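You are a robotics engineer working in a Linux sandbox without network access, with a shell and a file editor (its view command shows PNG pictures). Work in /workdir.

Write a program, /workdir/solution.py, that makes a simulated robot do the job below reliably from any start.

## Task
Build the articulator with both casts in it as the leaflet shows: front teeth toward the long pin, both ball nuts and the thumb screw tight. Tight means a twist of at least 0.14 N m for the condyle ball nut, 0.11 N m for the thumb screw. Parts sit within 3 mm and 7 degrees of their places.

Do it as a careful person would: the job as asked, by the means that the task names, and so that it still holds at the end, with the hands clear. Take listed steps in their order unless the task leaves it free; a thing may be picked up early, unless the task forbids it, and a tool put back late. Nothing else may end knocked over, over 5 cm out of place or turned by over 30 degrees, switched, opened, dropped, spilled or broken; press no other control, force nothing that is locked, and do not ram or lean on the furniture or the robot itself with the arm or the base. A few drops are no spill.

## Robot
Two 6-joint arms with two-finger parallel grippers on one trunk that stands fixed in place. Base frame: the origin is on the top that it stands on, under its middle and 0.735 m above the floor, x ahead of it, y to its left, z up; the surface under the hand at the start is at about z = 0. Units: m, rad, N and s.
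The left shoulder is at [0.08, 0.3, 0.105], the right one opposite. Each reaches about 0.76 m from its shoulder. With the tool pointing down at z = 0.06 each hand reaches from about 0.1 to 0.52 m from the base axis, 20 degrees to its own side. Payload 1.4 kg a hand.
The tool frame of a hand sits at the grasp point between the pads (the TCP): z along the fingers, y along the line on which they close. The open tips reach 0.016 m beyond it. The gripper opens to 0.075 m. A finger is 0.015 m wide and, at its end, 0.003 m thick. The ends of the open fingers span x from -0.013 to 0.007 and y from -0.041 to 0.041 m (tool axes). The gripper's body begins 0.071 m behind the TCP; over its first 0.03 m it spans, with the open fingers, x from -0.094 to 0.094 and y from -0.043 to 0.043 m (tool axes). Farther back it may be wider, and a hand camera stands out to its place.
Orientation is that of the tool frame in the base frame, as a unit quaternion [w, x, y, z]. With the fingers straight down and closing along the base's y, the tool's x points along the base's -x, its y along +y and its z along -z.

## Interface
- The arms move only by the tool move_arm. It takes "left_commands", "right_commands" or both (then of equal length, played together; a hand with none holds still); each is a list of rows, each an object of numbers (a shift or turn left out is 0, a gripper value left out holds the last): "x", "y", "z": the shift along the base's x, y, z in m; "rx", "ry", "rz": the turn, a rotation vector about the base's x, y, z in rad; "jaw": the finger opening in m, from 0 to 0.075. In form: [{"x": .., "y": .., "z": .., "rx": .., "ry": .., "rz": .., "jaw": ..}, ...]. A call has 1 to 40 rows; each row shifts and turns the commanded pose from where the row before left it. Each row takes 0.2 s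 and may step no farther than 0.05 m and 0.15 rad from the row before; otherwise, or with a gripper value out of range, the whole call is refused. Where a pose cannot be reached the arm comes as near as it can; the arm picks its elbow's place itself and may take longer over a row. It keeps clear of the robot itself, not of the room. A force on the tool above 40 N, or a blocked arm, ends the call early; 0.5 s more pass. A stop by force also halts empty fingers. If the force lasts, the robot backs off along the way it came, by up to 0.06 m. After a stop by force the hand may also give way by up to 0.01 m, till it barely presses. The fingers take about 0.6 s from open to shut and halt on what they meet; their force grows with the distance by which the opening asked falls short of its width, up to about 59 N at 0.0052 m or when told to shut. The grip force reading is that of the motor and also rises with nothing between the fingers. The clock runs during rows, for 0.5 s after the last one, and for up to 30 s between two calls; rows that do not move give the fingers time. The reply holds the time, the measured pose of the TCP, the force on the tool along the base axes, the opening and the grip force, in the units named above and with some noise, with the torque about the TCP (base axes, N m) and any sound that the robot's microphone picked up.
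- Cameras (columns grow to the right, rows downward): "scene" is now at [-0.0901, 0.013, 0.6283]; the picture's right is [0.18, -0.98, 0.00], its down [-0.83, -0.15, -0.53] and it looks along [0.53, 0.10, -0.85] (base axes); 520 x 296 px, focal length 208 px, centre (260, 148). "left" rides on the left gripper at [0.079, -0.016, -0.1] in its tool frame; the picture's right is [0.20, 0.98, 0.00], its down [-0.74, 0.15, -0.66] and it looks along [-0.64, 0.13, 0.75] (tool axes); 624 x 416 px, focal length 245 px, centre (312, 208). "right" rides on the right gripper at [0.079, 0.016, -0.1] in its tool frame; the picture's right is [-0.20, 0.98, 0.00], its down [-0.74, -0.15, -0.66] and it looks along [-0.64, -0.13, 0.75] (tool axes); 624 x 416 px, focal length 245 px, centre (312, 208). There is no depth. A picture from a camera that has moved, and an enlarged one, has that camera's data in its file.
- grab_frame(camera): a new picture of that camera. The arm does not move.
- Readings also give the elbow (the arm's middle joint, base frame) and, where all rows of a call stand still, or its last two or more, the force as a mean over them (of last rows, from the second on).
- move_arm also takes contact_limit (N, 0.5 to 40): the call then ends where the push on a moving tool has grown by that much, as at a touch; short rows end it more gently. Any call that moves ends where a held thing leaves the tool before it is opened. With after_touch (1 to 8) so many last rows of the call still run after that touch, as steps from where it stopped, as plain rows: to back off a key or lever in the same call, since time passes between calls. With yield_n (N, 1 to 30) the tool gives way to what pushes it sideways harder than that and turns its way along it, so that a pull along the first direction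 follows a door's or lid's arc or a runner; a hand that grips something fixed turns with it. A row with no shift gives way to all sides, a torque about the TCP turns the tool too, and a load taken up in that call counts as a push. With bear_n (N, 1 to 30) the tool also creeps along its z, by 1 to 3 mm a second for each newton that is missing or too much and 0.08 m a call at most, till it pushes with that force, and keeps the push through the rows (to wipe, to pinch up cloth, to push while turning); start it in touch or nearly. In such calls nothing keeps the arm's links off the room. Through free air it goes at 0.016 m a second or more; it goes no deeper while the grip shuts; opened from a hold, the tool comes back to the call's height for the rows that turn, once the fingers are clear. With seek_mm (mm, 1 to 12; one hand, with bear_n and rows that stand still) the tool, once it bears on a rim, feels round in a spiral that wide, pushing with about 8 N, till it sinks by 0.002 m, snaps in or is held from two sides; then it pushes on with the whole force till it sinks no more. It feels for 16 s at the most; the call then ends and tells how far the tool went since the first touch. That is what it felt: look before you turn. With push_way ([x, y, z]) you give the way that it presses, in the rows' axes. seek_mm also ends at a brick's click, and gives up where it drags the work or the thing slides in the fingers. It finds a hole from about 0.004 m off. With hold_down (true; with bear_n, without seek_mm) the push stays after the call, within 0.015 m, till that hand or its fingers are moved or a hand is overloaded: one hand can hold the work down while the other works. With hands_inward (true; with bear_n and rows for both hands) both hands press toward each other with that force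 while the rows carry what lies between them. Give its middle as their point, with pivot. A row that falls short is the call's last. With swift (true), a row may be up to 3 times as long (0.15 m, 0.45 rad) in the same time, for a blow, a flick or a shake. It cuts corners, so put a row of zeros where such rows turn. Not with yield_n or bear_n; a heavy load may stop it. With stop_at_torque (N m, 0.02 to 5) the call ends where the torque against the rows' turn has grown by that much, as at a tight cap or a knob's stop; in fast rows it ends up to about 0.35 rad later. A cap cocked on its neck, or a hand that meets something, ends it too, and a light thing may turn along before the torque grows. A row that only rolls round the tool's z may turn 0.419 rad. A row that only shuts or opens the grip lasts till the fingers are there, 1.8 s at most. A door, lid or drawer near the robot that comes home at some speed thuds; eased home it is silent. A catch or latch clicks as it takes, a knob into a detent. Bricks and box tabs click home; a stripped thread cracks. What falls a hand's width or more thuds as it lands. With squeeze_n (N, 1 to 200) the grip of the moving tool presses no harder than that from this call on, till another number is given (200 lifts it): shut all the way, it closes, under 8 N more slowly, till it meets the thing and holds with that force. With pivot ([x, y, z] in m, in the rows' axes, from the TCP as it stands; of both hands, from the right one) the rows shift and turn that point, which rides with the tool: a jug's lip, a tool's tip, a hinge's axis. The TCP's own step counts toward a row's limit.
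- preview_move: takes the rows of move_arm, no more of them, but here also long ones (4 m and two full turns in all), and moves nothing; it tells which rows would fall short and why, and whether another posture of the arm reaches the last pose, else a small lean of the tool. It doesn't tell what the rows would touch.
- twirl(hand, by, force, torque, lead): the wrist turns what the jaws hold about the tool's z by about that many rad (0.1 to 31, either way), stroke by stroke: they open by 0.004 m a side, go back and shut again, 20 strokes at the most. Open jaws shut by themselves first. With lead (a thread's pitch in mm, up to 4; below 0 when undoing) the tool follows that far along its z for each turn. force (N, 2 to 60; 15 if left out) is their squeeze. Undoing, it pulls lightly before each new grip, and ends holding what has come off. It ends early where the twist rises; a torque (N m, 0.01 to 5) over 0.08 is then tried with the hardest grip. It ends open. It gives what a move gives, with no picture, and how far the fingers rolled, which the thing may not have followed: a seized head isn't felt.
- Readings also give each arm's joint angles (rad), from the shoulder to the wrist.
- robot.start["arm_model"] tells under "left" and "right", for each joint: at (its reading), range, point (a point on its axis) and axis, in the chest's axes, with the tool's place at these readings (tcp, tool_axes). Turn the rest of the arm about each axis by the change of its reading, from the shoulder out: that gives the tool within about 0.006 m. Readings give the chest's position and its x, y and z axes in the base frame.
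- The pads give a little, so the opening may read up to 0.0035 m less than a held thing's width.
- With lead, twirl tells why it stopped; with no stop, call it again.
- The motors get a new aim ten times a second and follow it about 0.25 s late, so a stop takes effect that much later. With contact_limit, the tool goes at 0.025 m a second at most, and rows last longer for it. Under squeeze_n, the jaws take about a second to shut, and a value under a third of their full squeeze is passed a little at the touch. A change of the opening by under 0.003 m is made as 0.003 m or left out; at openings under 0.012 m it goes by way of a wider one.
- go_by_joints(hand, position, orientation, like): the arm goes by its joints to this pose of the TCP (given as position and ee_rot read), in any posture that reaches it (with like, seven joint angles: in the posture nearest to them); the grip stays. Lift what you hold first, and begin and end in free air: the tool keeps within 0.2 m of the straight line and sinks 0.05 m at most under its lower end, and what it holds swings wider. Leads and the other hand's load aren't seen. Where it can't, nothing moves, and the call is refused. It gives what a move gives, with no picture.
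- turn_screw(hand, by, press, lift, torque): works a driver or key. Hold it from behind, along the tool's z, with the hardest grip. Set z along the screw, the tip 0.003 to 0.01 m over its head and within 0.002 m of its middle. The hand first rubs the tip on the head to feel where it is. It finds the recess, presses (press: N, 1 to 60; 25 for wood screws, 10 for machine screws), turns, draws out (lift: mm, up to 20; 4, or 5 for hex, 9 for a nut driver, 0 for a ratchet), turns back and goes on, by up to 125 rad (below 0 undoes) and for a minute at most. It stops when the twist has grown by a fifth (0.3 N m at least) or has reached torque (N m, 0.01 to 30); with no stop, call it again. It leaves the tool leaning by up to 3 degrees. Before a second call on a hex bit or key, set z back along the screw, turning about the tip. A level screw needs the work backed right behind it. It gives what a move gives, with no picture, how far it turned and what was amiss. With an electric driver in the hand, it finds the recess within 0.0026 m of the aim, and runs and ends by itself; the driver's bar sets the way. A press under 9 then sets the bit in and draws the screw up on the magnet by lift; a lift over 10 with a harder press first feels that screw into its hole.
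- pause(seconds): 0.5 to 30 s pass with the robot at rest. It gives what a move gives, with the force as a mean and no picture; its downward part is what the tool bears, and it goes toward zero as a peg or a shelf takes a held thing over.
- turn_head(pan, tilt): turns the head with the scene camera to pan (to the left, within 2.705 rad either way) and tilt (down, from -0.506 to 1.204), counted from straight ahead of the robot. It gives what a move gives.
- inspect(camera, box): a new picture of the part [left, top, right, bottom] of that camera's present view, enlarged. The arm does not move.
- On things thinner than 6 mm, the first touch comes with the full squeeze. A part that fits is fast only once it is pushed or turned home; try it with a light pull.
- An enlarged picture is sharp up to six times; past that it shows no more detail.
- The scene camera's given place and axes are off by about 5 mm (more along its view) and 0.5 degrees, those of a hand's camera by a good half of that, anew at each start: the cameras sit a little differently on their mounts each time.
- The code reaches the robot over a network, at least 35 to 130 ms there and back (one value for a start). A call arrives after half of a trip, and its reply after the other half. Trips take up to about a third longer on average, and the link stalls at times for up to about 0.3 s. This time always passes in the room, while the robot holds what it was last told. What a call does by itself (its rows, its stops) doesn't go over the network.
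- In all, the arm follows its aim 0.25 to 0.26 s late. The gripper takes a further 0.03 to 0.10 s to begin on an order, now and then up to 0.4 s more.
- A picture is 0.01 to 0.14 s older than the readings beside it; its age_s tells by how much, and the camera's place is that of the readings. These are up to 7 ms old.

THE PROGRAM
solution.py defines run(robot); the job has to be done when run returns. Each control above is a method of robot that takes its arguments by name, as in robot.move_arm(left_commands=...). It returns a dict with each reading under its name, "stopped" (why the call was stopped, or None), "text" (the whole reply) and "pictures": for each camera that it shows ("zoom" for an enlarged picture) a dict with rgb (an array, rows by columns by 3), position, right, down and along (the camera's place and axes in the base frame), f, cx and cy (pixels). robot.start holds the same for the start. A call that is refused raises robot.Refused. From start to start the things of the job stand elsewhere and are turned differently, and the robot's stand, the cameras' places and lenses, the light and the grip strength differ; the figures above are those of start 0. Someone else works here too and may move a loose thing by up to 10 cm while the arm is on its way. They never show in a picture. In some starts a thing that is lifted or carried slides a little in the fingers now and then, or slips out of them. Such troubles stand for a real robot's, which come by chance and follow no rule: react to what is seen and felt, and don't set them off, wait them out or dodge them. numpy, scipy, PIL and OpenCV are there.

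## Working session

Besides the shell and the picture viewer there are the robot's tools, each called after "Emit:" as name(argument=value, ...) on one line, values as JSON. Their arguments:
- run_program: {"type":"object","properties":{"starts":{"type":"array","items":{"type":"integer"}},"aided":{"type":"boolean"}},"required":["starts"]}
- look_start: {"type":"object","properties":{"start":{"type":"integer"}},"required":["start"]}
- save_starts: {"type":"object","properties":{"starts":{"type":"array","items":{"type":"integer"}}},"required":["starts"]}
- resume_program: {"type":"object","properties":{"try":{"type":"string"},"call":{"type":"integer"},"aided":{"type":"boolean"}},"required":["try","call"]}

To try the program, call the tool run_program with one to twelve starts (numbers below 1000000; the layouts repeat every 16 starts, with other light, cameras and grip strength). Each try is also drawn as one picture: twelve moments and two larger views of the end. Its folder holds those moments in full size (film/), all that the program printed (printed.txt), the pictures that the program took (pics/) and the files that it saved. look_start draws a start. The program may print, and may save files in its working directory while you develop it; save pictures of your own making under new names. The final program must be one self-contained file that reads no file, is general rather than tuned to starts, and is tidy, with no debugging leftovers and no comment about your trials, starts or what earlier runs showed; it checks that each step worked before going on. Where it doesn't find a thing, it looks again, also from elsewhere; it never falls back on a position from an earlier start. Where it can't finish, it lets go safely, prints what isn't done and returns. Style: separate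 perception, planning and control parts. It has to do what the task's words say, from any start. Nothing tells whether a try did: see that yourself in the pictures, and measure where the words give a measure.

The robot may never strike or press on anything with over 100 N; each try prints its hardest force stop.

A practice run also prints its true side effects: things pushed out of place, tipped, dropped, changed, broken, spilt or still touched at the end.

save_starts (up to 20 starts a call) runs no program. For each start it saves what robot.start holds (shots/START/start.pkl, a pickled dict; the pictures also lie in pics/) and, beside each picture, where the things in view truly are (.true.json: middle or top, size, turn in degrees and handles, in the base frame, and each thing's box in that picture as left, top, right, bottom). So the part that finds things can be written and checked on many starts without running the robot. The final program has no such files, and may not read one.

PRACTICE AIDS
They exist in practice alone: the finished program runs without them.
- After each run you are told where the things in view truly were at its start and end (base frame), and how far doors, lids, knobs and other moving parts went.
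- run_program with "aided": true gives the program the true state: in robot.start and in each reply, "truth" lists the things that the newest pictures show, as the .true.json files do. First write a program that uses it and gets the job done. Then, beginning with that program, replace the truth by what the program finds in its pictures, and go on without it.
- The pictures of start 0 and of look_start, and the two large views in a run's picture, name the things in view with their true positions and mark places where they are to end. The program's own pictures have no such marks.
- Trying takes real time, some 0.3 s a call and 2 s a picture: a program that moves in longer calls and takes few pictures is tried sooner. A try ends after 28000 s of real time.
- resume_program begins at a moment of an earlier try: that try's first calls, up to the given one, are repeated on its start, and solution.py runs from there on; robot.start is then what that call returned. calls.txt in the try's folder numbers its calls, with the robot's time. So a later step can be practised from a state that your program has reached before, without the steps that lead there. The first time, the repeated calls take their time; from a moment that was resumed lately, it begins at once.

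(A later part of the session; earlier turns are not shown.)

```bash
cd /workdir/dev; cat src/a_geometry.py src/b_solids.py src/c_parts.py
```

```text
"""Builds the dental articulator of the leaflet, with both casts in it.

The file has five parts: geometry, the shapes of the parts, perception, planning and control.
The job itself, step by step, stands at the end.  Lengths are in metres, except in the shape
tables, which are in millimetres.
"""
import contextlib
import itertools
import math

import cv2
import numpy as np
from scipy.linalg import block_diag
from scipy.spatial import ConvexHull
from scipy.spatial.distance import cdist
from scipy.spatial.transform import Rotation

cv2.setNumThreads(1)

# =============================================================================================
# Geometry
# =============================================================================================

MM = 0.001
DEG = math.pi / 180
UP = np.array([0.0, 0.0, 1.0])
DOWN = np.diag([-1.0, 1.0, -1.0])


def rot(vector):
    return cv2.Rodrigues(np.asarray(vector, float))[0]


def rotvec(matrix):
    return Rotation.from_matrix(matrix).as_rotvec()


def rot_x(a):
    c, s = math.cos(a), math.sin(a)
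    return np.array([[1, 0, 0], [0, c, -s], [0, s, c]])


def rot_y(a):
    c, s = math.cos(a), math.sin(a)
    return np.array([[c, 0, s], [0, 1, 0], [-s, 0, c]])


def rot_z(a):
    c, s = math.cos(a), math.sin(a)
    return np.array([[c, -s, 0], [s, c, 0], [0, 0, 1]])


def pose(rotation=None, position=None):
    T = np.eye(4)
    if rotation is not None:
        T[:3, :3] = rotation
    if position is not None:
        T[:3, 3] = position
    return T


def inverse(T):
    return pose(T[:3, :3].T, -T[:3, :3].T @ T[:3, 3])


def apply(T, points):
    return np.asarray(points, float) @ T[:3, :3].T + T[:3, 3]


def shifted(T, shift):
    return pose(T[:3, :3], T[:3, 3] + shift)


def turned(T, vector, about):
    """T turned by a rotation vector about a point, both in T's parent frame."""
    R = rot(vector)
    return pose(R @ T[:3, :3], about + R @ (T[:3, 3] - about))


def step(twist):
    """The pose of a twist (shift, rotation vector)."""
    return pose(rot(twist[3:]), twist[:3])


def twist_of(T):
    return np.r_[T[:3, 3], rotvec(T[:3, :3])]


def difference(A, B):
    """The shift and turn, along the parent's axes, that take pose A to pose B."""
    return np.r_[B[:3, 3] - A[:3, 3], rotvec(B[:3, :3] @ A[:3, :3].T)]


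def moved(T, change):
    """The pose that differs from T by a shift and turn along the parent's axes."""
    return pose(rot(change[3:]) @ T[:3, :3], T[:3, 3] + change[:3])


def norm(v):
    return float(np.linalg.norm(v))


def unit(v):
    return v / np.maximum(np.linalg.norm(v, axis=-1, keepdims=True), 1e-12)


def wrap(angle, period=2 * math.pi):
    return (angle + period / 2) % period - period / 2


def yaw_of(T):
    return math.atan2(T[1, 0] - T[0, 1], T[0, 0] + T[1, 1])


def lean_of(T):
    return math.acos(min(1.0, max(-1.0, T[2, 2])))


def stands(T):
    return lean_of(T) < 35 * DEG


def upright(T):
    return pose(rot_z(yaw_of(T)), T[:3, 3])


def levelled(T):
    """The pose, taken as upright if it nearly is."""
    return upright(T) if lean_of(T) < 3 * DEG else T


def spread(shift, turn):
    """A covariance from standard deviations in mm and degrees (one number or three each)."""
    return np.diag(np.r_[np.ones(3) * shift * MM, np.ones(3) * turn * DEG] ** 2)


def recast(cov, rotation):
    """The covariance of a twist, along axes that are turned by the rotation."""
    both = np.kron(np.eye(2), rotation)
    return both.T @ cov @ both


def carried(cov, T):
    """The covariance of a twist of a frame, as that of the twist of its child at T."""
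    back = inverse(T)
    A = np.kron(np.eye(2), back[:3, :3])
    A[:3, 3:] = np.cross(back[:3, 3], back[:3, :3].T).T
    return A @ cov @ A.T


def between(A, B, share):
    return moved(A, share * difference(A, B))


def tool_axes(heading, tilt):
    """Fingers down and closing level, then tilted to point toward the heading."""
    return rot_z(heading) @ rot_y(-tilt) @ DOWN


class Chain:
    """The kinematics of one arm, with the elbow up."""

    LOWEST = np.array([-2.5, -1.53, 0.035, -1.536, -1.53, -2.059])
    HIGHEST = np.array([2.5, 2.05, 3.05, 1.536, 1.53, 2.059])
    SHOULDER, UPPER_ARM, WRIST = 0.02, 0.264, 0.074
    FOREARM = np.array([0.245, 0.0, 0.06])
    TOOL = np.array([-0.044, 0.0, -0.1663])
    HAND_BALLS = np.array([[0.082, -0.018, -0.129, 0.066], [-0.029, -0.005, -0.071, 0.12]])

    def __init__(self, foot):
        self.foot = np.asarray(foot, float)

    def frames(self, q):
        """The poses of the shoulder, the upper arm, the forearm and the tool."""
        shoulder = pose(rot_z(q[0]), self.foot)
        upper = shoulder @ pose(rot_y(q[1]), [self.SHOULDER, 0, 0])
        fore = upper @ pose(rot_y(q[2] - math.pi / 2), [0, 0, self.UPPER_ARM])
        wrist = fore @ pose(rot_y(q[3] - math.pi / 2), self.FOREARM)
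        flange = wrist @ pose(rot_x(q[4]) @ rot_z(q[5]), [0, 0, -self.WRIST])
        return shoulder, upper, fore, flange @ pose(DOWN, self.TOOL)

    def forward(self, q):
        return self.frames(q)[-1]

    def joints(self, T):
        """The joint angles for a pose of the tool; too far away, those of the stretched arm."""
        R = T[:3, :3] @ DOWN
        x, y, z = T[:3, 3] - R @ self.TOOL - self.foot
        swing = math.atan2(y, x)
        M = rot_z(-swing) @ R
        pitch = math.atan2(M[0, 2], M[2, 2])
        out = math.hypot(x, y) - self.SHOULDER + self.WRIST * math.sin(pitch)
        up = z + self.WRIST * math.cos(pitch)
        span, upper, fore = math.hypot(out, up), self.UPPER_ARM, math.hypot(*self.FOREARM)
        bend = (upper ** 2 + span ** 2 - fore ** 2) / (2 * upper * span)
        lift = math.atan2(out, up) - math.acos(min(1.0, bend))
        slope = (math.atan2(out - upper * math.sin(lift), up - upper * math.cos(lift))
                 + math.atan2(self.FOREARM[2], self.FOREARM[0]))
        return np.array([swing, lift, slope - lift, pitch + math.pi - slope,
                         -math.asin(min(1.0, max(-1.0, M[1, 2]))), math.atan2(M[1, 0], M[1, 1])])

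    def margin(self, T):
        """How far, in rad, the joints stay from their limits and the elbow from straight.

        Each centimetre between the hand and the upper arm counts as 0.1 rad.
        """
        q = self.joints(T)
        balls = self.HAND_BALLS * [1, np.sign(self.foot[1]), 1, 1]
        centres = apply(inverse(self.frames(q)[1]) @ T, balls[:, :3])
        centres[:, 2] -= np.clip(centres[:, 2], 0.013, self.UPPER_ARM)
        room = (np.linalg.norm(centres, axis=1) - balls[:, 3]).min()
        return min((q - self.LOWEST).min(), (self.HIGHEST - q).min(), q[2] - 0.55, 10 * room)

    def jacobian(self, q):
        T = self.forward(q)
        return np.array([difference(T, self.forward(q + 1e-4 * e)) for e in np.eye(6)]).T / 1e-4


# =============================================================================================
# Shapes
# =============================================================================================

def circle(radius, x=0.0, y=0.0, sides=40):
    a = np.arange(sides) * 2 * math.pi / sides
    return np.c_[x + radius * np.cos(a), y + radius * np.sin(a)]


def mirrored(half):
    """A whole outline from its left half, listed from the back (+x) to the front."""
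    half = np.asarray(half, float)
    return np.r_[half, (half[half[:, 1] > 0.1] * [1, -1])[::-1]]


def rectangle(x0, x1, y0, y1):
    return np.array([[x1, y0], [x1, y1], [x0, y1], [x0, y0]], float)


def hull_planes(points):
    """Rows (normal, offset) of the convex hull; inside, normal . p + offset is negative."""
    planes = ConvexHull(points).equations
    return planes[np.unique(planes.round(5), axis=0, return_index=True)[1]]


class Solid:
    """A stack of level outlines, bottom first, as the edges that a picture may show of it.

    Each edge has the normals of its two faces.  Creases show from anywhere, other edges only as
    outline; if it is `shaded`, its sides look darker than its top.  `unused` lists the levels
    whose edges are too vague to be measured.  `blocks` are the convex pieces that stand for it
    where it hides or obstructs other things: outlines, or lists of its corners.
    """

    def __init__(self, levels, colour, unused=(), blocks=None, sides=True, creases=True,
                 shaded=True, weight=1.0):
        V = np.array([np.c_[outline, np.full(len(outline), z)] for outline, z in levels]) * MM
        ahead = np.roll(V, -1, axis=1)
        faces = unit(np.cross(ahead[1:] - V[:-1], V[1:] - ahead[:-1]))
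        caps = np.broadcast_to(UP, (1,) + V.shape[1:])
        below, above = np.r_[-caps, faces], np.r_[faces, caps]
        used = [k for k in range(len(V)) if k not in unused and k - len(V) not in unused]
        groups = [(V[used], ahead[used], above[used], below[used])]
        if sides:
            groups.append((V[:-1], V[1:], faces, np.roll(faces, 1, axis=1)))
        self.edges = np.concatenate([np.stack(g, 2).reshape(-1, 4, 3) for g in groups])
        n1, n2 = self.edges[:, 2], self.edges[:, 3]
        self.crease = ((n1 * n2).sum(1) < 0.8) & (n1[:, 2] - n2[:, 2] > 0.3) & creases
        self.colour, self.weight, self.shaded = colour, weight, shaded
        if blocks is None:
            self.blocks = [V[:, ::max(1, V.shape[1] // 10)].reshape(-1, 3)]
        else:
            self.blocks = [V[:, b].reshape(-1, 3) if isinstance(b, list) else
                           np.r_[np.c_[b, np.full(len(b), levels[0][1])],
                                 np.c_[b, np.full(len(b), levels[-1][1])]] * MM for b in blocks]


class Rim:
    """The upper edge of a recess: all round for a dark hole, else where its wall is in sight."""

    def __init__(self, outline, z, colour, dark=True, weight=2.0):
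        V = np.c_[outline, np.full(len(outline), z)] * MM
        ahead = np.roll(V, -1, axis=0)
        inward = unit(np.cross(UP, ahead - V))
        face = UP + 0 * inward if dark else inward
        self.edges = np.stack([V, ahead, face, unit(face + 0.02 * (inward - UP))], 1)
        self.crease = np.ones(len(V), bool)
        self.colour, self.weight, self.shaded, self.blocks = colour, weight, True, []


def hole(radius, x, y, z, colour):
    return Rim(circle(radius, x, y, 24), z, colour)


def prism(outline, z0, z1, colour, **options):
    return Solid([(outline, z0), (outline, z1)], colour, **options)


def lathe(profile, colour, x=0.0, y=0.0, **options):
    return Solid([(circle(r, x, y), z) for r, z in profile], colour, **options)


def peg(radius, x, y, z, height, colour):
    return lathe([(radius, z), (radius, z + 0.6 * height), (0.7 * radius, z + height)], colour,
                 x, y, unused=(0, 1))


class Shape:
    """Several solids as one rigid thing: points along their edges, and their convex blocks."""

    SPACING = 1.0 * MM

    def __init__(self, *solids, spacing=SPACING):
        edges = np.concatenate([s.edges for s in solids])
        length = np.linalg.norm(edges[:, 1] - edges[:, 0], axis=1)
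        count = np.maximum(1, np.round(length / spacing)).astype(int)
        index = np.repeat(np.arange(len(edges)), count)
        share = np.concatenate([(np.arange(n) + 0.5) / n for n in count])
        start, end, self.normal1, self.normal2 = edges[index].transpose(1, 0, 2)
        self.points = start + (end - start) * share[:, None]
        self.tangent = unit(end - start)
        self.length = (length / count)[index]

        def per_point(values):
            return np.concatenate([np.broadcast_to(v, len(s.edges))
                                   for s, v in zip(solids, values)])[index]

        self.crease = per_point([s.crease for s in solids])
        self.shaded = per_point([s.shaded for s in solids])
        self.weight = per_point([s.weight for s in solids])
        self.colour = per_point([COLOURS.index(s.colour) for s in solids])
        self.solid = per_point(range(len(solids)))
        self.blocks = []
        for k, s in enumerate(solids):
            for block in s.blocks:
                middle = (block.min(0) + block.max(0)) / 2
                radius = np.linalg.norm(block - middle, axis=1).max()
                own = k if len(s.blocks) == 1 else -1
                self.blocks.append((hull_planes(block), middle, radius, own))
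        self.corners = edges[:, 0]
        cells = np.round(self.points / (4 * MM)).astype(int)
        self.cloud = self.points[np.unique(cells, axis=0, return_index=True)[1]]
        self.low, self.high = self.corners.min(0), self.corners.max(0)
        self.middle = (self.low + self.high) / 2
        self.radius = np.linalg.norm(self.cloud - self.middle, axis=1).max()

    def distance(self, points):
        """How near the nearest of the points comes to the blocks; below 0 inside them."""
        return min(((points @ planes[:, :3].T + planes[:, 3]).max(1).min()
                    for planes, *_ in self.blocks), default=1.0)


def lowest(shape, T):
    return float((shape.corners @ T[2, :3]).min() + T[2, 3])


def highest(shape, T):
    return float((shape.corners @ T[2, :3]).max() + T[2, 3])


COLOURS = ("none", "blue", "gold", "pink", "orange", "green", "hollow", "dark", "white")


# Each part's frame has x toward the studs, y to the left and z up, as the part sits in the end.

def base_shape():
    plate = mirrored([(98, 62), (96.8, 66.1), (93.8, 68.8), (90, 70), (70, 70), (66.2, 68.6),
                      (63.4, 66), (62, 62), (62, 28.8), (60.3, 24.8), (57.9, 22.9), (55.3, 22.1),
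                      (37.3, 22.1), (33.7, 23.1), (32, 24.3), (24.8, 31.4), (16.1, 36.7),
                      (5.7, 39.6), (-5.7, 39.6), (-16.1, 36.7), (-24.8, 31.4), (-31.8, 24.1),
                      (-33.7, 22.7), (-36.9, 22), (-56.4, 22), (-66, 19.5), (-71.5, 14.9),
                      (-74.6, 10.6), (-77, 0)])
    blocks = [rectangle(62, 98, -69, 69), rectangle(-70, 62, -22, 22), circle(39.5, sides=14),
              circle(21.5, -55, sides=12)]
    solids = [prism(plate, 2, 13.9, "blue", unused=(0,), blocks=blocks),
              peg(4.1, -59, 0, 14, 7, "none")]
    for side in (1, -1):
        solids += [lathe([(2.8, 14), (2.8, 91), (1.8, 93)], "none", 80, 55 * side, unused=(0, 1)),
                   peg(2.9, 13 * side, 0, 14, 6, "none")]
    return Shape(*solids)


def pillar_shape():
    return Shape(lathe([(9.2, 0), (9.95, 0.8), (9.95, 58.1), (9.2, 58.9)], "none", creases=False),
                 Rim(circle(4.1, sides=24), 58.9, "hollow", weight=0.5))


def bar_shape():
    outline = mirrored([(12, 0), (12, 56.2), (10.7, 61.6), (8, 65), (5.3, 66.7), (0, 68),
                        (-5.3, 66.7), (-8, 65), (-10.7, 61.6), (-12, 56.2), (-12, 0)])
    return Shape(prism(outline, 0, 9.9, "blue"), *(hole(3.4, 0, y, 9.9, "blue") for y in (55, -55)))


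def nut_shape():
    ball = [(5.8 * math.sin(a), 23.4 - 5.8 * math.cos(a)) for a in np.linspace(35, 174, 13) * DEG]
    return Shape(lathe([(10, 0), (10, 12.9), (2.6, 17.5)], "gold", unused=(2,)),
                 lathe(ball, "gold", unused=(0, -1)))


def table_shape():
    return Shape(lathe([(13.9, 0), (13.9, 11.1)], "dark", shaded=False))


PLATE = mirrored([(23, 6.4), (20.1, 17), (13, 24.2), (3, 27), (-3, 27), (-13, 24.2), (-20.1, 17),
                  (-23, 6.4)])
PLASTER = mirrored([(26.2, 24.7), (25.1, 29), (22, 32.1), (17.6, 33.1), (-2.8, 33.1), (-16.3, 29.4),
                    (-26.4, 19.3), (-30.1, 5.6)])
STONE = mirrored([(27.2, 34.2), (24.9, 36.4), (-2.7, 36.4), (-17.1, 32.5), (-27.6, 21.9),
                  (-31.4, 7.7)])


def lower_plate_shape():
    return Shape(prism(PLATE, 0, 7.9, "dark"), *(hole(3.4, x, 0, 7.9, "dark") for x in (13, -13)),
                 *(peg(2.9, 0, y, 7.9, 5.8, "none") for y in (14, -14)))


def upper_plate_shape():
    return Shape(prism(PLATE, 0, 8.8, "orange"), hole(3, 0, 0, 8.8, "none"),
                 *(peg(2.6, x, 0, 8.8, 5.9, "none") for x in (13, -13)))


def lower_cast_shape():
    arch = [([(-12.6, 0), (-7.6, 10), (4.5, 15.6), (26.1, 18.8), (25.3, 36.2), (4.8, 36.1),
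              (-15.6, 27.9), (-27.3, 17.3), (-31.9, 0)], 18.3),
            ([(-19.4, 0), (-14.4, 12.7), (3.4, 18.7), (26.3, 22.9), (26, 32.5), (5.7, 31.8),
              (-11.2, 23.5), (-24.7, 11.5), (-27, 0)], 29.4),
            ([(-22, 0), (-17.7, 11), (1.4, 21.7), (20.1, 24.5), (19.1, 30.3), (2.1, 28.1),
              (-13.1, 22.4), (-21.6, 12.7), (-23.4, 0)], 32.9)]
    pieces = [[2, 3, 4, 5], [1, 2, 5, 6], [0, 1, 6, 7, 8], [0, 15, 10, 9, 8], [15, 14, 11, 10],
              [14, 13, 12, 11]]
    return Shape(prism(PLASTER, 0, 11, "none", unused=(1,)),
                 prism(STONE, 11.5, 17, "gold", unused=(1,)),
                 prism(rectangle(16.6, 26.6, -17, 17), 17, 19.3, "gold", unused=(0,), sides=False,
                       creases=False),
                 Solid([(mirrored(half), z) for half, z in arch], "gold", unused=(0,),
                       creases=False, weight=0.4, blocks=pieces))


def upper_cast_shape():
    return Shape(prism(PLASTER, 27.5, 34, "white", unused=(0,), shaded=False),
                 prism(1.015 * PLASTER, 23.2, 27, "white", unused=(1,), weight=0.5),
                 prism(STONE, 15.6, 22.4, "green", creases=False, weight=0.5),
                 *(hole(3.4, 0, y, 34, "white") for y in (14, -14)))


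def wax_shape():
    outer = mirrored([(29.9, 17.2), (29.6, 33.3), (28.4, 35.1), (26.5, 36.1), (12.5, 35), (0, 32.3),
                      (-8.3, 29.3), (-15.5, 25.3), (-21.5, 20.3), (-26.3, 13.9), (-29.1, 7.1),
                      (-30, 0)])
    inner = mirrored([(26.4, 16.2), (26.1, 32.8), (12.9, 31.9), (0, 29), (-8.1, 25.8),
                      (-14.4, 22.1), (-19.7, 17.7), (-23.8, 11.8), (-26.2, 6), (-26.8, 0)])
    return Shape(prism(outer, 0, 11.5, "pink"), Rim(inner, 11.5, "pink", dark=False, weight=1.0))


def upper_arm_shape():
    plate = mirrored([(92.8, 62.1), (92, 64.6), (90, 67.8), (85.3, 69.9), (74.7, 69.9),
                      (70.4, 68.4), (67.9, 65.1), (66.9, 61.8), (66.9, 20), (65.4, 17.6),
                      (63.2, 15.3), (59.6, 14), (25, 14), (21.8, 15.2), (14.6, 21.5), (8, 24.7),
                      (0, 26), (-8, 24.7), (-14.6, 21.5), (-21.8, 15.2), (-25.3, 14),
                      (-64.2, 13.8), (-69.9, 12.5), (-73.6, 9.4), (-75.6, 6.5), (-77, 0)])
    blocks = [rectangle(67, 93, -69, 69), rectangle(-73, 67, -14, 14), circle(25.7, sides=12)]
    solids = [prism(plate, 0, 9.9, "blue", blocks=blocks), hole(4.2, -59, 0, 17.8, "none"),
              lathe([(9.5, 9.9), (9.5, 17.8)], "none", -59, unused=(0,))]
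    solids += [hole(3.45, x, 0, 9.9, "blue") for x in (13, 0, -13)]
    solids += [prism(rectangle(70, 90, y - 10.5, y + 10.5), 11, 16.6, "none", unused=(0,))
               for y in (55, -55)]
    return Shape(*solids)


def pin_shape():
    return Shape(lathe([(1.4, 0), (3.9, 8), (3.9, 98.3)], "none", unused=(0, 1, 2)),
                 lathe([(7.4, 98.3), (7.4, 109), (6.8, 110.4), (5.4, 111)], "pink"))


def screw_shape():
    return Shape(lathe([(12.3, 22.7), (12.3, 33.6)], "dark"),
                 lathe([(8.3, 16.8), (8.3, 22.7)], "dark", unused=(1,)),
                 lathe([(2.9, 0.5), (2.9, 16.8)], "none", unused=(0, 1)))


def finger_shape(side):
    """A finger whose pad lies in the plane y = 0 of the tool's frame."""
    levels = [(rectangle(x0, x1, *sorted([side * y0, side * y1])), z) for z, x0, x1, y0, y1 in
              [(-50, -58.9, 9.3, 2.5, 21.1), (-13.9, -27.5, 8.6, 0.5, 6.7),
               (13.4, -4.5, 7.8, -0.2, 2.4)]]
    return Shape(Solid(levels[:2], "dark", unused=(0, 1)), Solid(levels[1:], "dark", unused=(0,)))


def wrist_shape(camera_y):
    """Boxes round the gripper's body, its motor, and the camera on its stalk."""
    boxes = [(-94, 12, -46, 46, -112, -52), (-80, -8, -36, 36, -240, -112),
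             (-8, 70, -12, 12, -142, -112), (70, 106, camera_y - 18, camera_y + 18, -130, -92)]
    return Shape(*(prism(rectangle(*b[:4]), *b[4:], "none") for b in boxes), spacing=4 * MM)


BOARD_TOP = 8 * MM
BOARD = Shape(prism(rectangle(-134.7, 164.3, -399.4, 399.4), -8, 0, "none", unused=(0,), blocks=[],
                    weight=0.3), spacing=4 * MM)
LEAFLET = Shape(Solid([(rectangle(174, 184, -270, 270), 0), (rectangle(296, 306, -270, 270), 265)],
                      "none"), spacing=4 * MM)
PILLAR_PEG = Shape(peg(2.9, 0, 0, 0, 15, "none"))
LINKS = [Shape(prism(rectangle(*b[:4]), *b[4:], "none"), spacing=6 * MM) for b in
         [(-40, 55, -42, 42, -105, 35), (-38, 38, -42, 42, 0, 300), (0, 285, -42, 42, -30, 100)]]
FINGERS = {side: finger_shape(side) for side in (1, -1)}
FINGERTIP = np.array([[-5.0, 0, 14.0], [7.8, 0, 14.0]]) * MM
WIDEST, RELEASE = 75 * MM, 9 * MM


class Grip:
    """Where a part is pinched: about the point (x, 0) of its frame, the tips down to height z.

    The fingers close along the part's y, turned by any of the headings (degrees).  The middle of
    the contact lies `depth` above the tips.
    """

    def __init__(self, width, z, x=0.0, headings=(0,), depth=5.0):
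        self.width, self.z, self.x, self.depth = width * MM, z * MM, x * MM, depth * MM
        self.headings = np.r_[headings, np.add(headings, 180)] * DEG

    def fits(self, opening):
        """Whether shut fingers that read this opening hold the part here; their pads give."""
        return -5 * MM < opening - self.width < 2 * MM

    def cost(self, tilt):
        """A tilted pad covers less of a part, which tells most where the grip is shallow."""
        return tilt * (1.0 + 6 * MM / self.depth)


class Kind:
    """What is known of a part beforehand.

    `turns` counts the headings in which it looks alike (0 if round) and `raised` is how high it
    waits above the board.  `place` is its origin on the part named by `on`; it first touches
    `travel` above that, and the last `thread` of that way has to be screwed.  `clarity` is below
    1 where its edges are faint.  `tips` are the angles from upright, in degrees, at which it can
    come to rest on a level top, and `tops` are points of it on which others can.  `shanks` are
    further grips for when it lies.
    """

    def __init__(self, name, shape, colour, turns=1, raised=0.0, grips=(), squeeze=40.0, on=None,
                 place=(0, 0, 0), travel=0.0, thread=0.0, torque=0.0, clarity=1.0, tips=(0,),
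                 tops=(), shanks=()):
        self.name, self.shape, self.colour, self.turns = name, shape, colour, turns
        self.raised, self.squeeze = raised * MM, squeeze
        self.grips, self.shanks = list(grips), list(shanks)
        self.on, self.place, self.travel = on, np.array(place, float) * MM, travel * MM
        self.thread, self.torque, self.clarity = thread * MM, torque, clarity
        self.tips, self.tops = np.array(tips) * DEG, np.array(tops) * MM

    def lying(self, tip, heading, point=(0, 0, 0), spin=0.0):
        """Its pose at rest on a level top, with its middle over a point of that top."""
        T = pose(rot_z(heading) @ rot_y(tip) @ rot_z(spin))
        return shifted(T, point - np.r_[apply(T, self.shape.middle)[:2], lowest(self.shape, T)])

    def headings(self, turns):
        """Headings close enough for a search, if it looks alike so many times a turn."""
        return np.arange(0, math.tau / turns if turns else 1e-3,
                         min(12 * DEG, 9 * MM / self.shape.radius))

    def propped(self):
        """Poses in which it may lean on something that is not much higher than the casts."""
        if not self.turns:
            return [self.lying(tip * DEG, heading) for tip in (25, 45, 65, 115, 135)
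                    for heading in self.headings(1)]
        poses = [self.lying(tip * DEG, way, spin=heading - way) for tip in (20, 40, 60)
                 for way in np.arange(0, 360, 1200 / tip) * DEG
                 for heading in self.headings(self.turns)]
        return [T for T in poses if apply(T, self.shape.middle)[2] < 40 * MM]


ACROSS, ALL_ROUND = (90,), range(0, 180, 15)
HOLDER = Kind("holder", Shape(prism(rectangle(-14.9, 14.9, -39.9, 39.9), 0, 29.8, "none")), None, 2,
              tops=[(0, -20, 29.8), (0, 20, 29.8)])
BASE = Kind("base", base_shape(), "blue",
            tops=[(-50, 0, 14), (0, 0, 14), (45, 0, 14), (80, -30, 14), (80, 30, 14)])
PILLAR = Kind("pillar", pillar_shape(), None, 0, 0, [Grip(20, 36, 0, ALL_ROUND, 11)],
              on="base", place=(80, 55, 14), travel=79, clarity=0.9, tips=(0, 90))
BAR = Kind("cross bar", bar_shape(), "blue", 2, 8, [Grip(24, -2, 0, ACROSS, 7)],
           on="base", place=(80, 0, 73), travel=20)
NUT = Kind("ball nut", nut_shape(), "gold", 0, 0, [Grip(20, 2.5, 0, ALL_ROUND)],
           on="base", place=(80, 55, 83), travel=10, thread=6.6, torque=0.14, tips=(0, 90))
TABLE = Kind("incisal table", table_shape(), None, 0, 0, [Grip(28, 2, 0, ALL_ROUND)],
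             on="base", place=(-59, 0, 14.7), travel=7, tips=(0, 90))
LOWER_PLATE = Kind("lower plate", lower_plate_shape(), None, 2, 0,
                   [Grip(54, 1.7, depth=3), Grip(46, 1.7, 0, ACROSS, 3)],
                   on="base", place=(0, 0, 14), travel=6)
LOWER_CAST = Kind("lower cast", lower_cast_shape(), "gold", 1, 0, [Grip(58.6, 8, -2.1, ACROSS, 6)],
                  on="lower plate", place=(0, 0, 8), travel=6)
WAX = Kind("wax bite", wax_shape(), "pink", 1, 0, [Grip(60, 2, 0, ACROSS)], squeeze=8,
           on="lower cast", place=(-1.7, 0, 30.1), travel=4.5)
UPPER_CAST = Kind("upper cast", upper_cast_shape(), "white", 1, 4.2,
                  [Grip(60.2, 12, -2.6, ACROSS, 6)],
                  on="wax bite", place=(1.7, 0, 7.5), travel=4.5, clarity=0.9)
UPPER_PLATE = Kind("upper plate", upper_plate_shape(), "orange", 2, 8.2,
                   [Grip(54, 1.7, depth=3.5), Grip(46, 1.7, 0, ACROSS, 3.5)],
                   on="upper cast", place=(0, 0, 34.3), travel=7)
UPPER_ARM = Kind("upper arm", upper_arm_shape(), "blue", 1, 8,
                 [Grip(28, -3, 40, depth=8), Grip(52, 0.5, 0, range(-30, 31, 10), 4.5)],
                 on="upper plate", place=(0, 0, 9), travel=10,
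                 tops=[(-20, 0, 9.9), (20, 0, 9.9), (65, 0, 9.9)])
PIN = Kind("incisal pin", pin_shape(), "pink", 0, 0, [Grip(15, 98, 0, ALL_ROUND, 6)],
           on="upper arm", place=(-59, 0, -78), travel=96, tips=(88,),
           shanks=[Grip(7.8, z, 0, ALL_ROUND) for z in (70, 40)])
SCREW = Kind("thumb screw", screw_shape(), None, 0, 13.5, [Grip(24.6, 22, 0, ALL_ROUND)],
             on="upper arm", place=(0, 0, -6.8), travel=16.8, thread=6.6, torque=0.11,
             tips=(90, 67, 180), shanks=[Grip(5.8, 2, 0, ALL_ROUND)])
```

```bash
cd /workdir/dev; cat src/i_arm.py src/i_fit.py
```

```text
# =============================================================================================
# Control
# =============================================================================================

def near(change, across, along, angle):
    """Whether a difference of poses is within so many mm level and upright, and degrees."""
    return (norm(change[:2]) <= across * MM and abs(change[2]) <= along * MM
            and norm(change[3:]) <= angle * DEG)


class Arm:
    """Moves one hand.

    The soft joints leave the tool off its command by `sag`, which is learnt on the way, and by
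    what their friction holds back.  `aim` is the pose that would be read without that friction.
    """

    STRIDE, TURN = 35 * MM, 0.145
    SHAKE = np.array([2, 2, 2, 4, 4, 4]) * 1e-3
    FADING = (6, -5, 4, -3, 2, -1, 0, 0, 0)
    LEEWAY = np.r_[np.full(3, 10 * MM), np.full(3, 4 * DEG)]

    def __init__(self, robot, hand, planner):
        self.robot, self.hand, self.planner = robot, hand, planner
        self.aim, self.reply = hand.read, None
        self.sag = self.free_sag = np.zeros(6)

    def take(self, reply):
        self.reply = reply
        for hand in self.planner.scene.hands:
            hand.update(reply)

    def send(self, rows, **options):
        """Plays rows; it is a mishap if they end early, or if the load is lost."""
        hand, load = self.hand, self.hand.load
        for first in range(0, len(rows), 40):
            options[hand.side + "_commands"] = rows[first:first + 40]
            self.take(self.robot.move_arm(**options))
            ended = self.reply["stopped"] or "out of reach" in self.reply["text"]
            if ended:
                self.aim = hand.read
            if load and hand.width < hand.load_width - 4 * MM:
                self.planner.scene.lose(load)
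                raise Mishap(f"the {load.name} slipped out of the fingers")
            if ended:
                raise Mishap(f"the {hand.side} arm stopped short")

    def follow(self, reads, jaw=None, **options):
        """Goes through poses that are given as they will be read."""
        rows = []
        for T in reads:
            change = difference(self.aim, T)
            count = math.ceil(max(norm(change[:3]) / self.STRIDE, norm(change[3:]) / self.TURN, 1))
            rows += [row_of(change / count) for _ in range(count)]
            self.aim = T
        if jaw is not None:
            rows[0]["jaw"] = float(jaw)
        self.send(rows, **options)

    def learn_sag(self, free):
        """Takes a miss as sag, as far as it exceeds the scatter of such moves.

        Near the work something may be in the way, so there it stays near the sag in free air.
        """
        miss, scatter = difference(self.aim, self.hand.read), (3 if free else 0.8) * MM
        sag = self.sag + miss * (1 - 0.6 / (1 + (norm(miss[:3]) / (2 * scatter)) ** 2))
        if free:
            self.free_sag = sag
        sag = np.clip(sag, self.free_sag - self.LEEWAY, self.free_sag + self.LEEWAY)
        self.aim, self.sag = moved(self.aim, sag - self.sag), sag

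    def line(self, read, stride=8 * MM):
        change = difference(self.aim, read)
        count = math.ceil(max(norm(change[:3]) / stride, norm(change[3:]) / 0.06, 1))
        return [between(self.aim, read, k / count) for k in range(1, count + 1)]

    def shaking(self, read):
        """A fading tremble of all the joints, which frees them from their friction."""
        chain = self.hand.chain
        q = chain.joints(read)
        J = chain.jacobian(q)[:3]
        swing = min((self.SHAKE * s for s in itertools.product((1, -1), repeat=6)),
                    key=lambda s: norm(J @ s))
        return [chain.forward(q + size * swing) for size in self.FADING]

    def grip(self, opening, **options):
        self.send([{"jaw": float(opening)}, {}], **options)

    def move(self, T, stride=8 * MM):
        """Goes straight to a true pose."""
        read = self.hand.reading_for(T)
        self.follow(self.line(read, stride) + [read])

    def settle(self, T, across, along, angle, tries=3):
        """Goes straight to a true pose in free air, and comes to rest within these bounds of it."""
        for _ in range(tries):
            read = self.hand.reading_for(T)
            self.follow(self.line(read) + self.shaking(read))
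            self.learn_sag(free=False)
            if near(difference(self.hand.T, T), across, along, angle):
                break

    def travel(self, read, jaw=None):
        """Goes round what is in the way, to a pose given as it will be read."""
        hand = self.hand
        way = self.planner.route(hand, hand.read, read, max(hand.width, jaw or 0.0))
        self.follow(way[:2] + way[3:-3:2] + way[2:][-3:] + [read], jaw)
        self.learn_sag(free=True)

    def withdraw(self, least=0.0):
        """Goes straight up till the fingertips and the load are clear of what is round them."""
        hand = self.hand
        points = [apply(f.T, f.shape.cloud[f.shape.cloud[:, 2] > 0]) for f in hand.fingers]
        points = np.concatenate(points + ([hand.load.cloud()] if hand.load else []))
        rise = max(least, self.planner.headroom(points, hand.load))
        read = self.planner.raised(hand, hand.read, hand.read[2, 3] + rise, margin=0.04)
        for _ in range(2):
            self.follow(self.line(read) + [read])
            if near(difference(read, hand.read), 7, 7, 2.5):
                break
            self.learn_sag(free=True)

    def unload(self):
        """Lowers the load, as it lies in the fingers, onto whatever is under it, and lets go."""
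        hand, scene = self.hand, self.planner.scene
        pieces = hand.fingers + [hand.wrist, hand.load]
        fall = min(lowest(b.shape, b.T) for b in pieces) - scene.floor(hand.load.middle)
        things = self.planner.standing(hand.load)
        for down in np.linspace(0, fall, 2 + int(abs(fall) / (2 * MM))):
            goal = shifted(hand.T, -down * UP)
            if self.planner.room(hand, goal, hand.width, things, hand.load) < MM:
                break
        scene.lose(hand.load)
        with contextlib.suppress(Mishap):
            self.move(goal, 4 * MM)
        self.grip(min(WIDEST, hand.width + RELEASE))


class Picking:
    """Takes a part up with a planned grasp, looking on the way."""

    def __init__(self, scene, arm, part, grasp):
        self.scene, self.arm, self.hand, self.part, self.grasp = scene, arm, arm.hand, part, grasp
        self.planned = part.T

    def goal(self, height=0.0):
        return shifted(levelled(self.part.T) @ self.grasp.hold, height * UP)

    def look(self):
        part = self.part
        if not self.scene.confirms(self.scene.look(self.hand, part), part):
            self.scene.lose(part)
        if not part.pose_known or norm(part.position - self.planned[:3, 3]) > 10 * MM:
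            raise Mishap(f"the {part.name} is not where it was")

    def run(self):
        arm, hand, part, grip = self.arm, self.hand, self.part, self.grasp.grip
        height = highest(part.shape, part.T) + 22 * MM - lowest(FINGERS[1], self.goal())
        above = arm.planner.raised(hand, hand.reading_for(self.goal()), self.goal(height)[2, 3])
        arm.travel(above, self.grasp.opening)
        self.look()
        arm.move(self.goal(height - 15 * MM))
        for lift in (4, 0, 0):
            arm.settle(self.goal(lift * MM), 1.0, 0.8 + lift, 0.7)
            self.look()
            if near(difference(hand.T, self.goal()), 1.2, 1.0, 1.0):
                break
        arm.grip(0.0, squeeze_n=part.kind.squeeze)
        if not grip.fits(hand.width):
            arm.grip(self.grasp.opening)
            raise Mishap(f"the fingers missed the {part.name}")
        self.scene.take_up(hand, part, grip)
        arm.withdraw(Planner.LIFT)
        self.scene.look(hand, part)


class Fitting:
    """Brings the part that an arm holds down onto its seat."""

    HOVER = 3 * MM

    def __init__(self, scene, arm):
        self.scene, self.arm, self.hand, self.part = scene, arm, arm.hand, arm.hand.load
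        self.touch, self.rest = self.part.kind.travel, self.part.kind.thread
        self.leans, self.landing = (0.0,), None

    def seat(self):
        return self.scene.seat(self.part)

    def goal(self, height):
        """The hand's true pose with the part so high above its seat."""
        return shifted(self.seat() @ self.landing, height * UP) @ inverse(self.part.local)

    def height(self):
        return self.part.position[2] - self.seat()[2, 3]

    def joint(self):
        cloud = self.part.shape.cloud
        low = apply(self.part.T, cloud[cloud[:, 2] < 40 * MM])
        return np.r_[low, low - 20 * MM * UP]

    def look(self, slide=0.5):
        scene = self.scene
        self.part.loosen(slide, 1.6 * slide)
        scene.base.loosen(0.5, 0.3)
        scene.named(self.part.kind.on).loosen(0.2, 0.3)
        fit = scene.look(self.hand, self.part, self.joint, overhead=True)
        if not fit.trusted or not scene.base.pose_known:
            scene.lose(scene.base)
            raise Mishap("the articulator is not where it was")

    def arrive(self):
        berth = Berth(self.seat(), self.touch, self.leans)
        self.landing = self.arm.planner.landing(self.hand, berth)
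        self.arm.travel(self.hand.reading_for(self.goal(self.touch + Planner.ARRIVAL)))
        self.look(1.5)

    def align(self, height):
        for k in range(4):
            self.arm.settle(self.goal(height), 0.6, 1.6, 0.6)
            self.look()
            if near(difference(self.hand.T, self.goal(height)), 0.7 + 0.1 * k, 2.2, 0.9):
                break

    def sink(self, height, stride=3 * MM, stir=0.0):
        """Goes down to a height and trembles; if asked, first feels round in so wide a spiral."""
        goal = self.goal(height)
        read = self.hand.reading_for(goal)
        astray = np.clip((self.hand.T - goal)[:3, 3] * [1, 1, 0], -stir, stir)
        spiral = [shifted(read, stir * (1 - k / 24) * rot_z(k * math.pi / 4)[0] - astray)
                  for k in range(24) if stir]
        self.arm.follow(self.arm.line(read, stride) + spiral + self.arm.shaking(read))
        self.look()

    def get_past(self, ledge):
        """Lines the part up above a height at which it may catch, and sinks it below that."""
        for attempt in range(5):
            self.align(ledge + self.HOVER)
            for stir in (0.0, 2.2 * MM)[:attempt + 1]:
                self.sink(ledge - 5 * MM, stir=stir)
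                if self.height() < ledge - 2 * MM:
                    return
            self.arm.move(shifted(self.hand.T, 6 * MM * UP))
        raise Mishap(f"the {self.part.name} doesn't go on")

    def lower(self):
        self.get_past(self.touch)
        while (before := self.height()) > self.rest + 16 * MM:
            aim = max(self.rest + 6 * MM, before - 22 * MM)
            self.sink(aim, 5 * MM)
            if self.height() > aim + 7 * MM:
                self.get_past(self.height())
        for deeper, stir in ((2 * MM, 0.0), (5 * MM, 1.5 * MM)):
            if self.height() > self.rest + 0.7 * MM + stir:
                self.sink(self.rest - deeper, stir=stir)
        if self.height() > self.rest + 3.5 * MM:
            self.get_past(self.height())
            self.sink(self.rest - 2 * MM)

    def hand_over(self):
        self.scene.add_to_base(self.part)

    def release(self):
        scene, arm, hand, part = self.scene, self.arm, self.hand, self.part
        arm.follow([between(arm.aim, hand.read, 0.7)])
        hand.load = None
        self.hand_over()
        arm.grip(min(WIDEST, hand.width + 1.5 * MM + RELEASE))
        arm.withdraw()
        if not scene.confirms(scene.look(hand, part, overhead=True), part):
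            scene.lose(part)

    def run(self):
        self.arrive()
        self.lower()
        self.release()
        if not self.scene.is_seated(self.part):
            raise Mishap(f"the {self.part.name} doesn't sit right")


class SettingDown(Fitting):
    """Leaves the part that an arm holds at a berth, away from the articulator."""

    def __init__(self, scene, arm, berth):
        super().__init__(scene, arm)
        self.berth, self.touch, self.rest, self.leans = berth, berth.travel, 0.0, berth.leans

    def seat(self):
        return self.berth.T

    def height(self):
        shape = self.part.shape
        return lowest(shape, self.part.T) - lowest(shape, self.seat() @ self.landing)

    def hand_over(self):
        self.part.parent, self.part.local = None, self.seat() @ upright(self.landing)
        if not self.part.kind.turns:
            self.part.local = self.seat()
        self.part.cov = recast(resting(3, 4, 0.4, 0.4), self.part.T[:3, :3])

    def run(self):
        self.arrive()
        self.lower()
        self.release()
```

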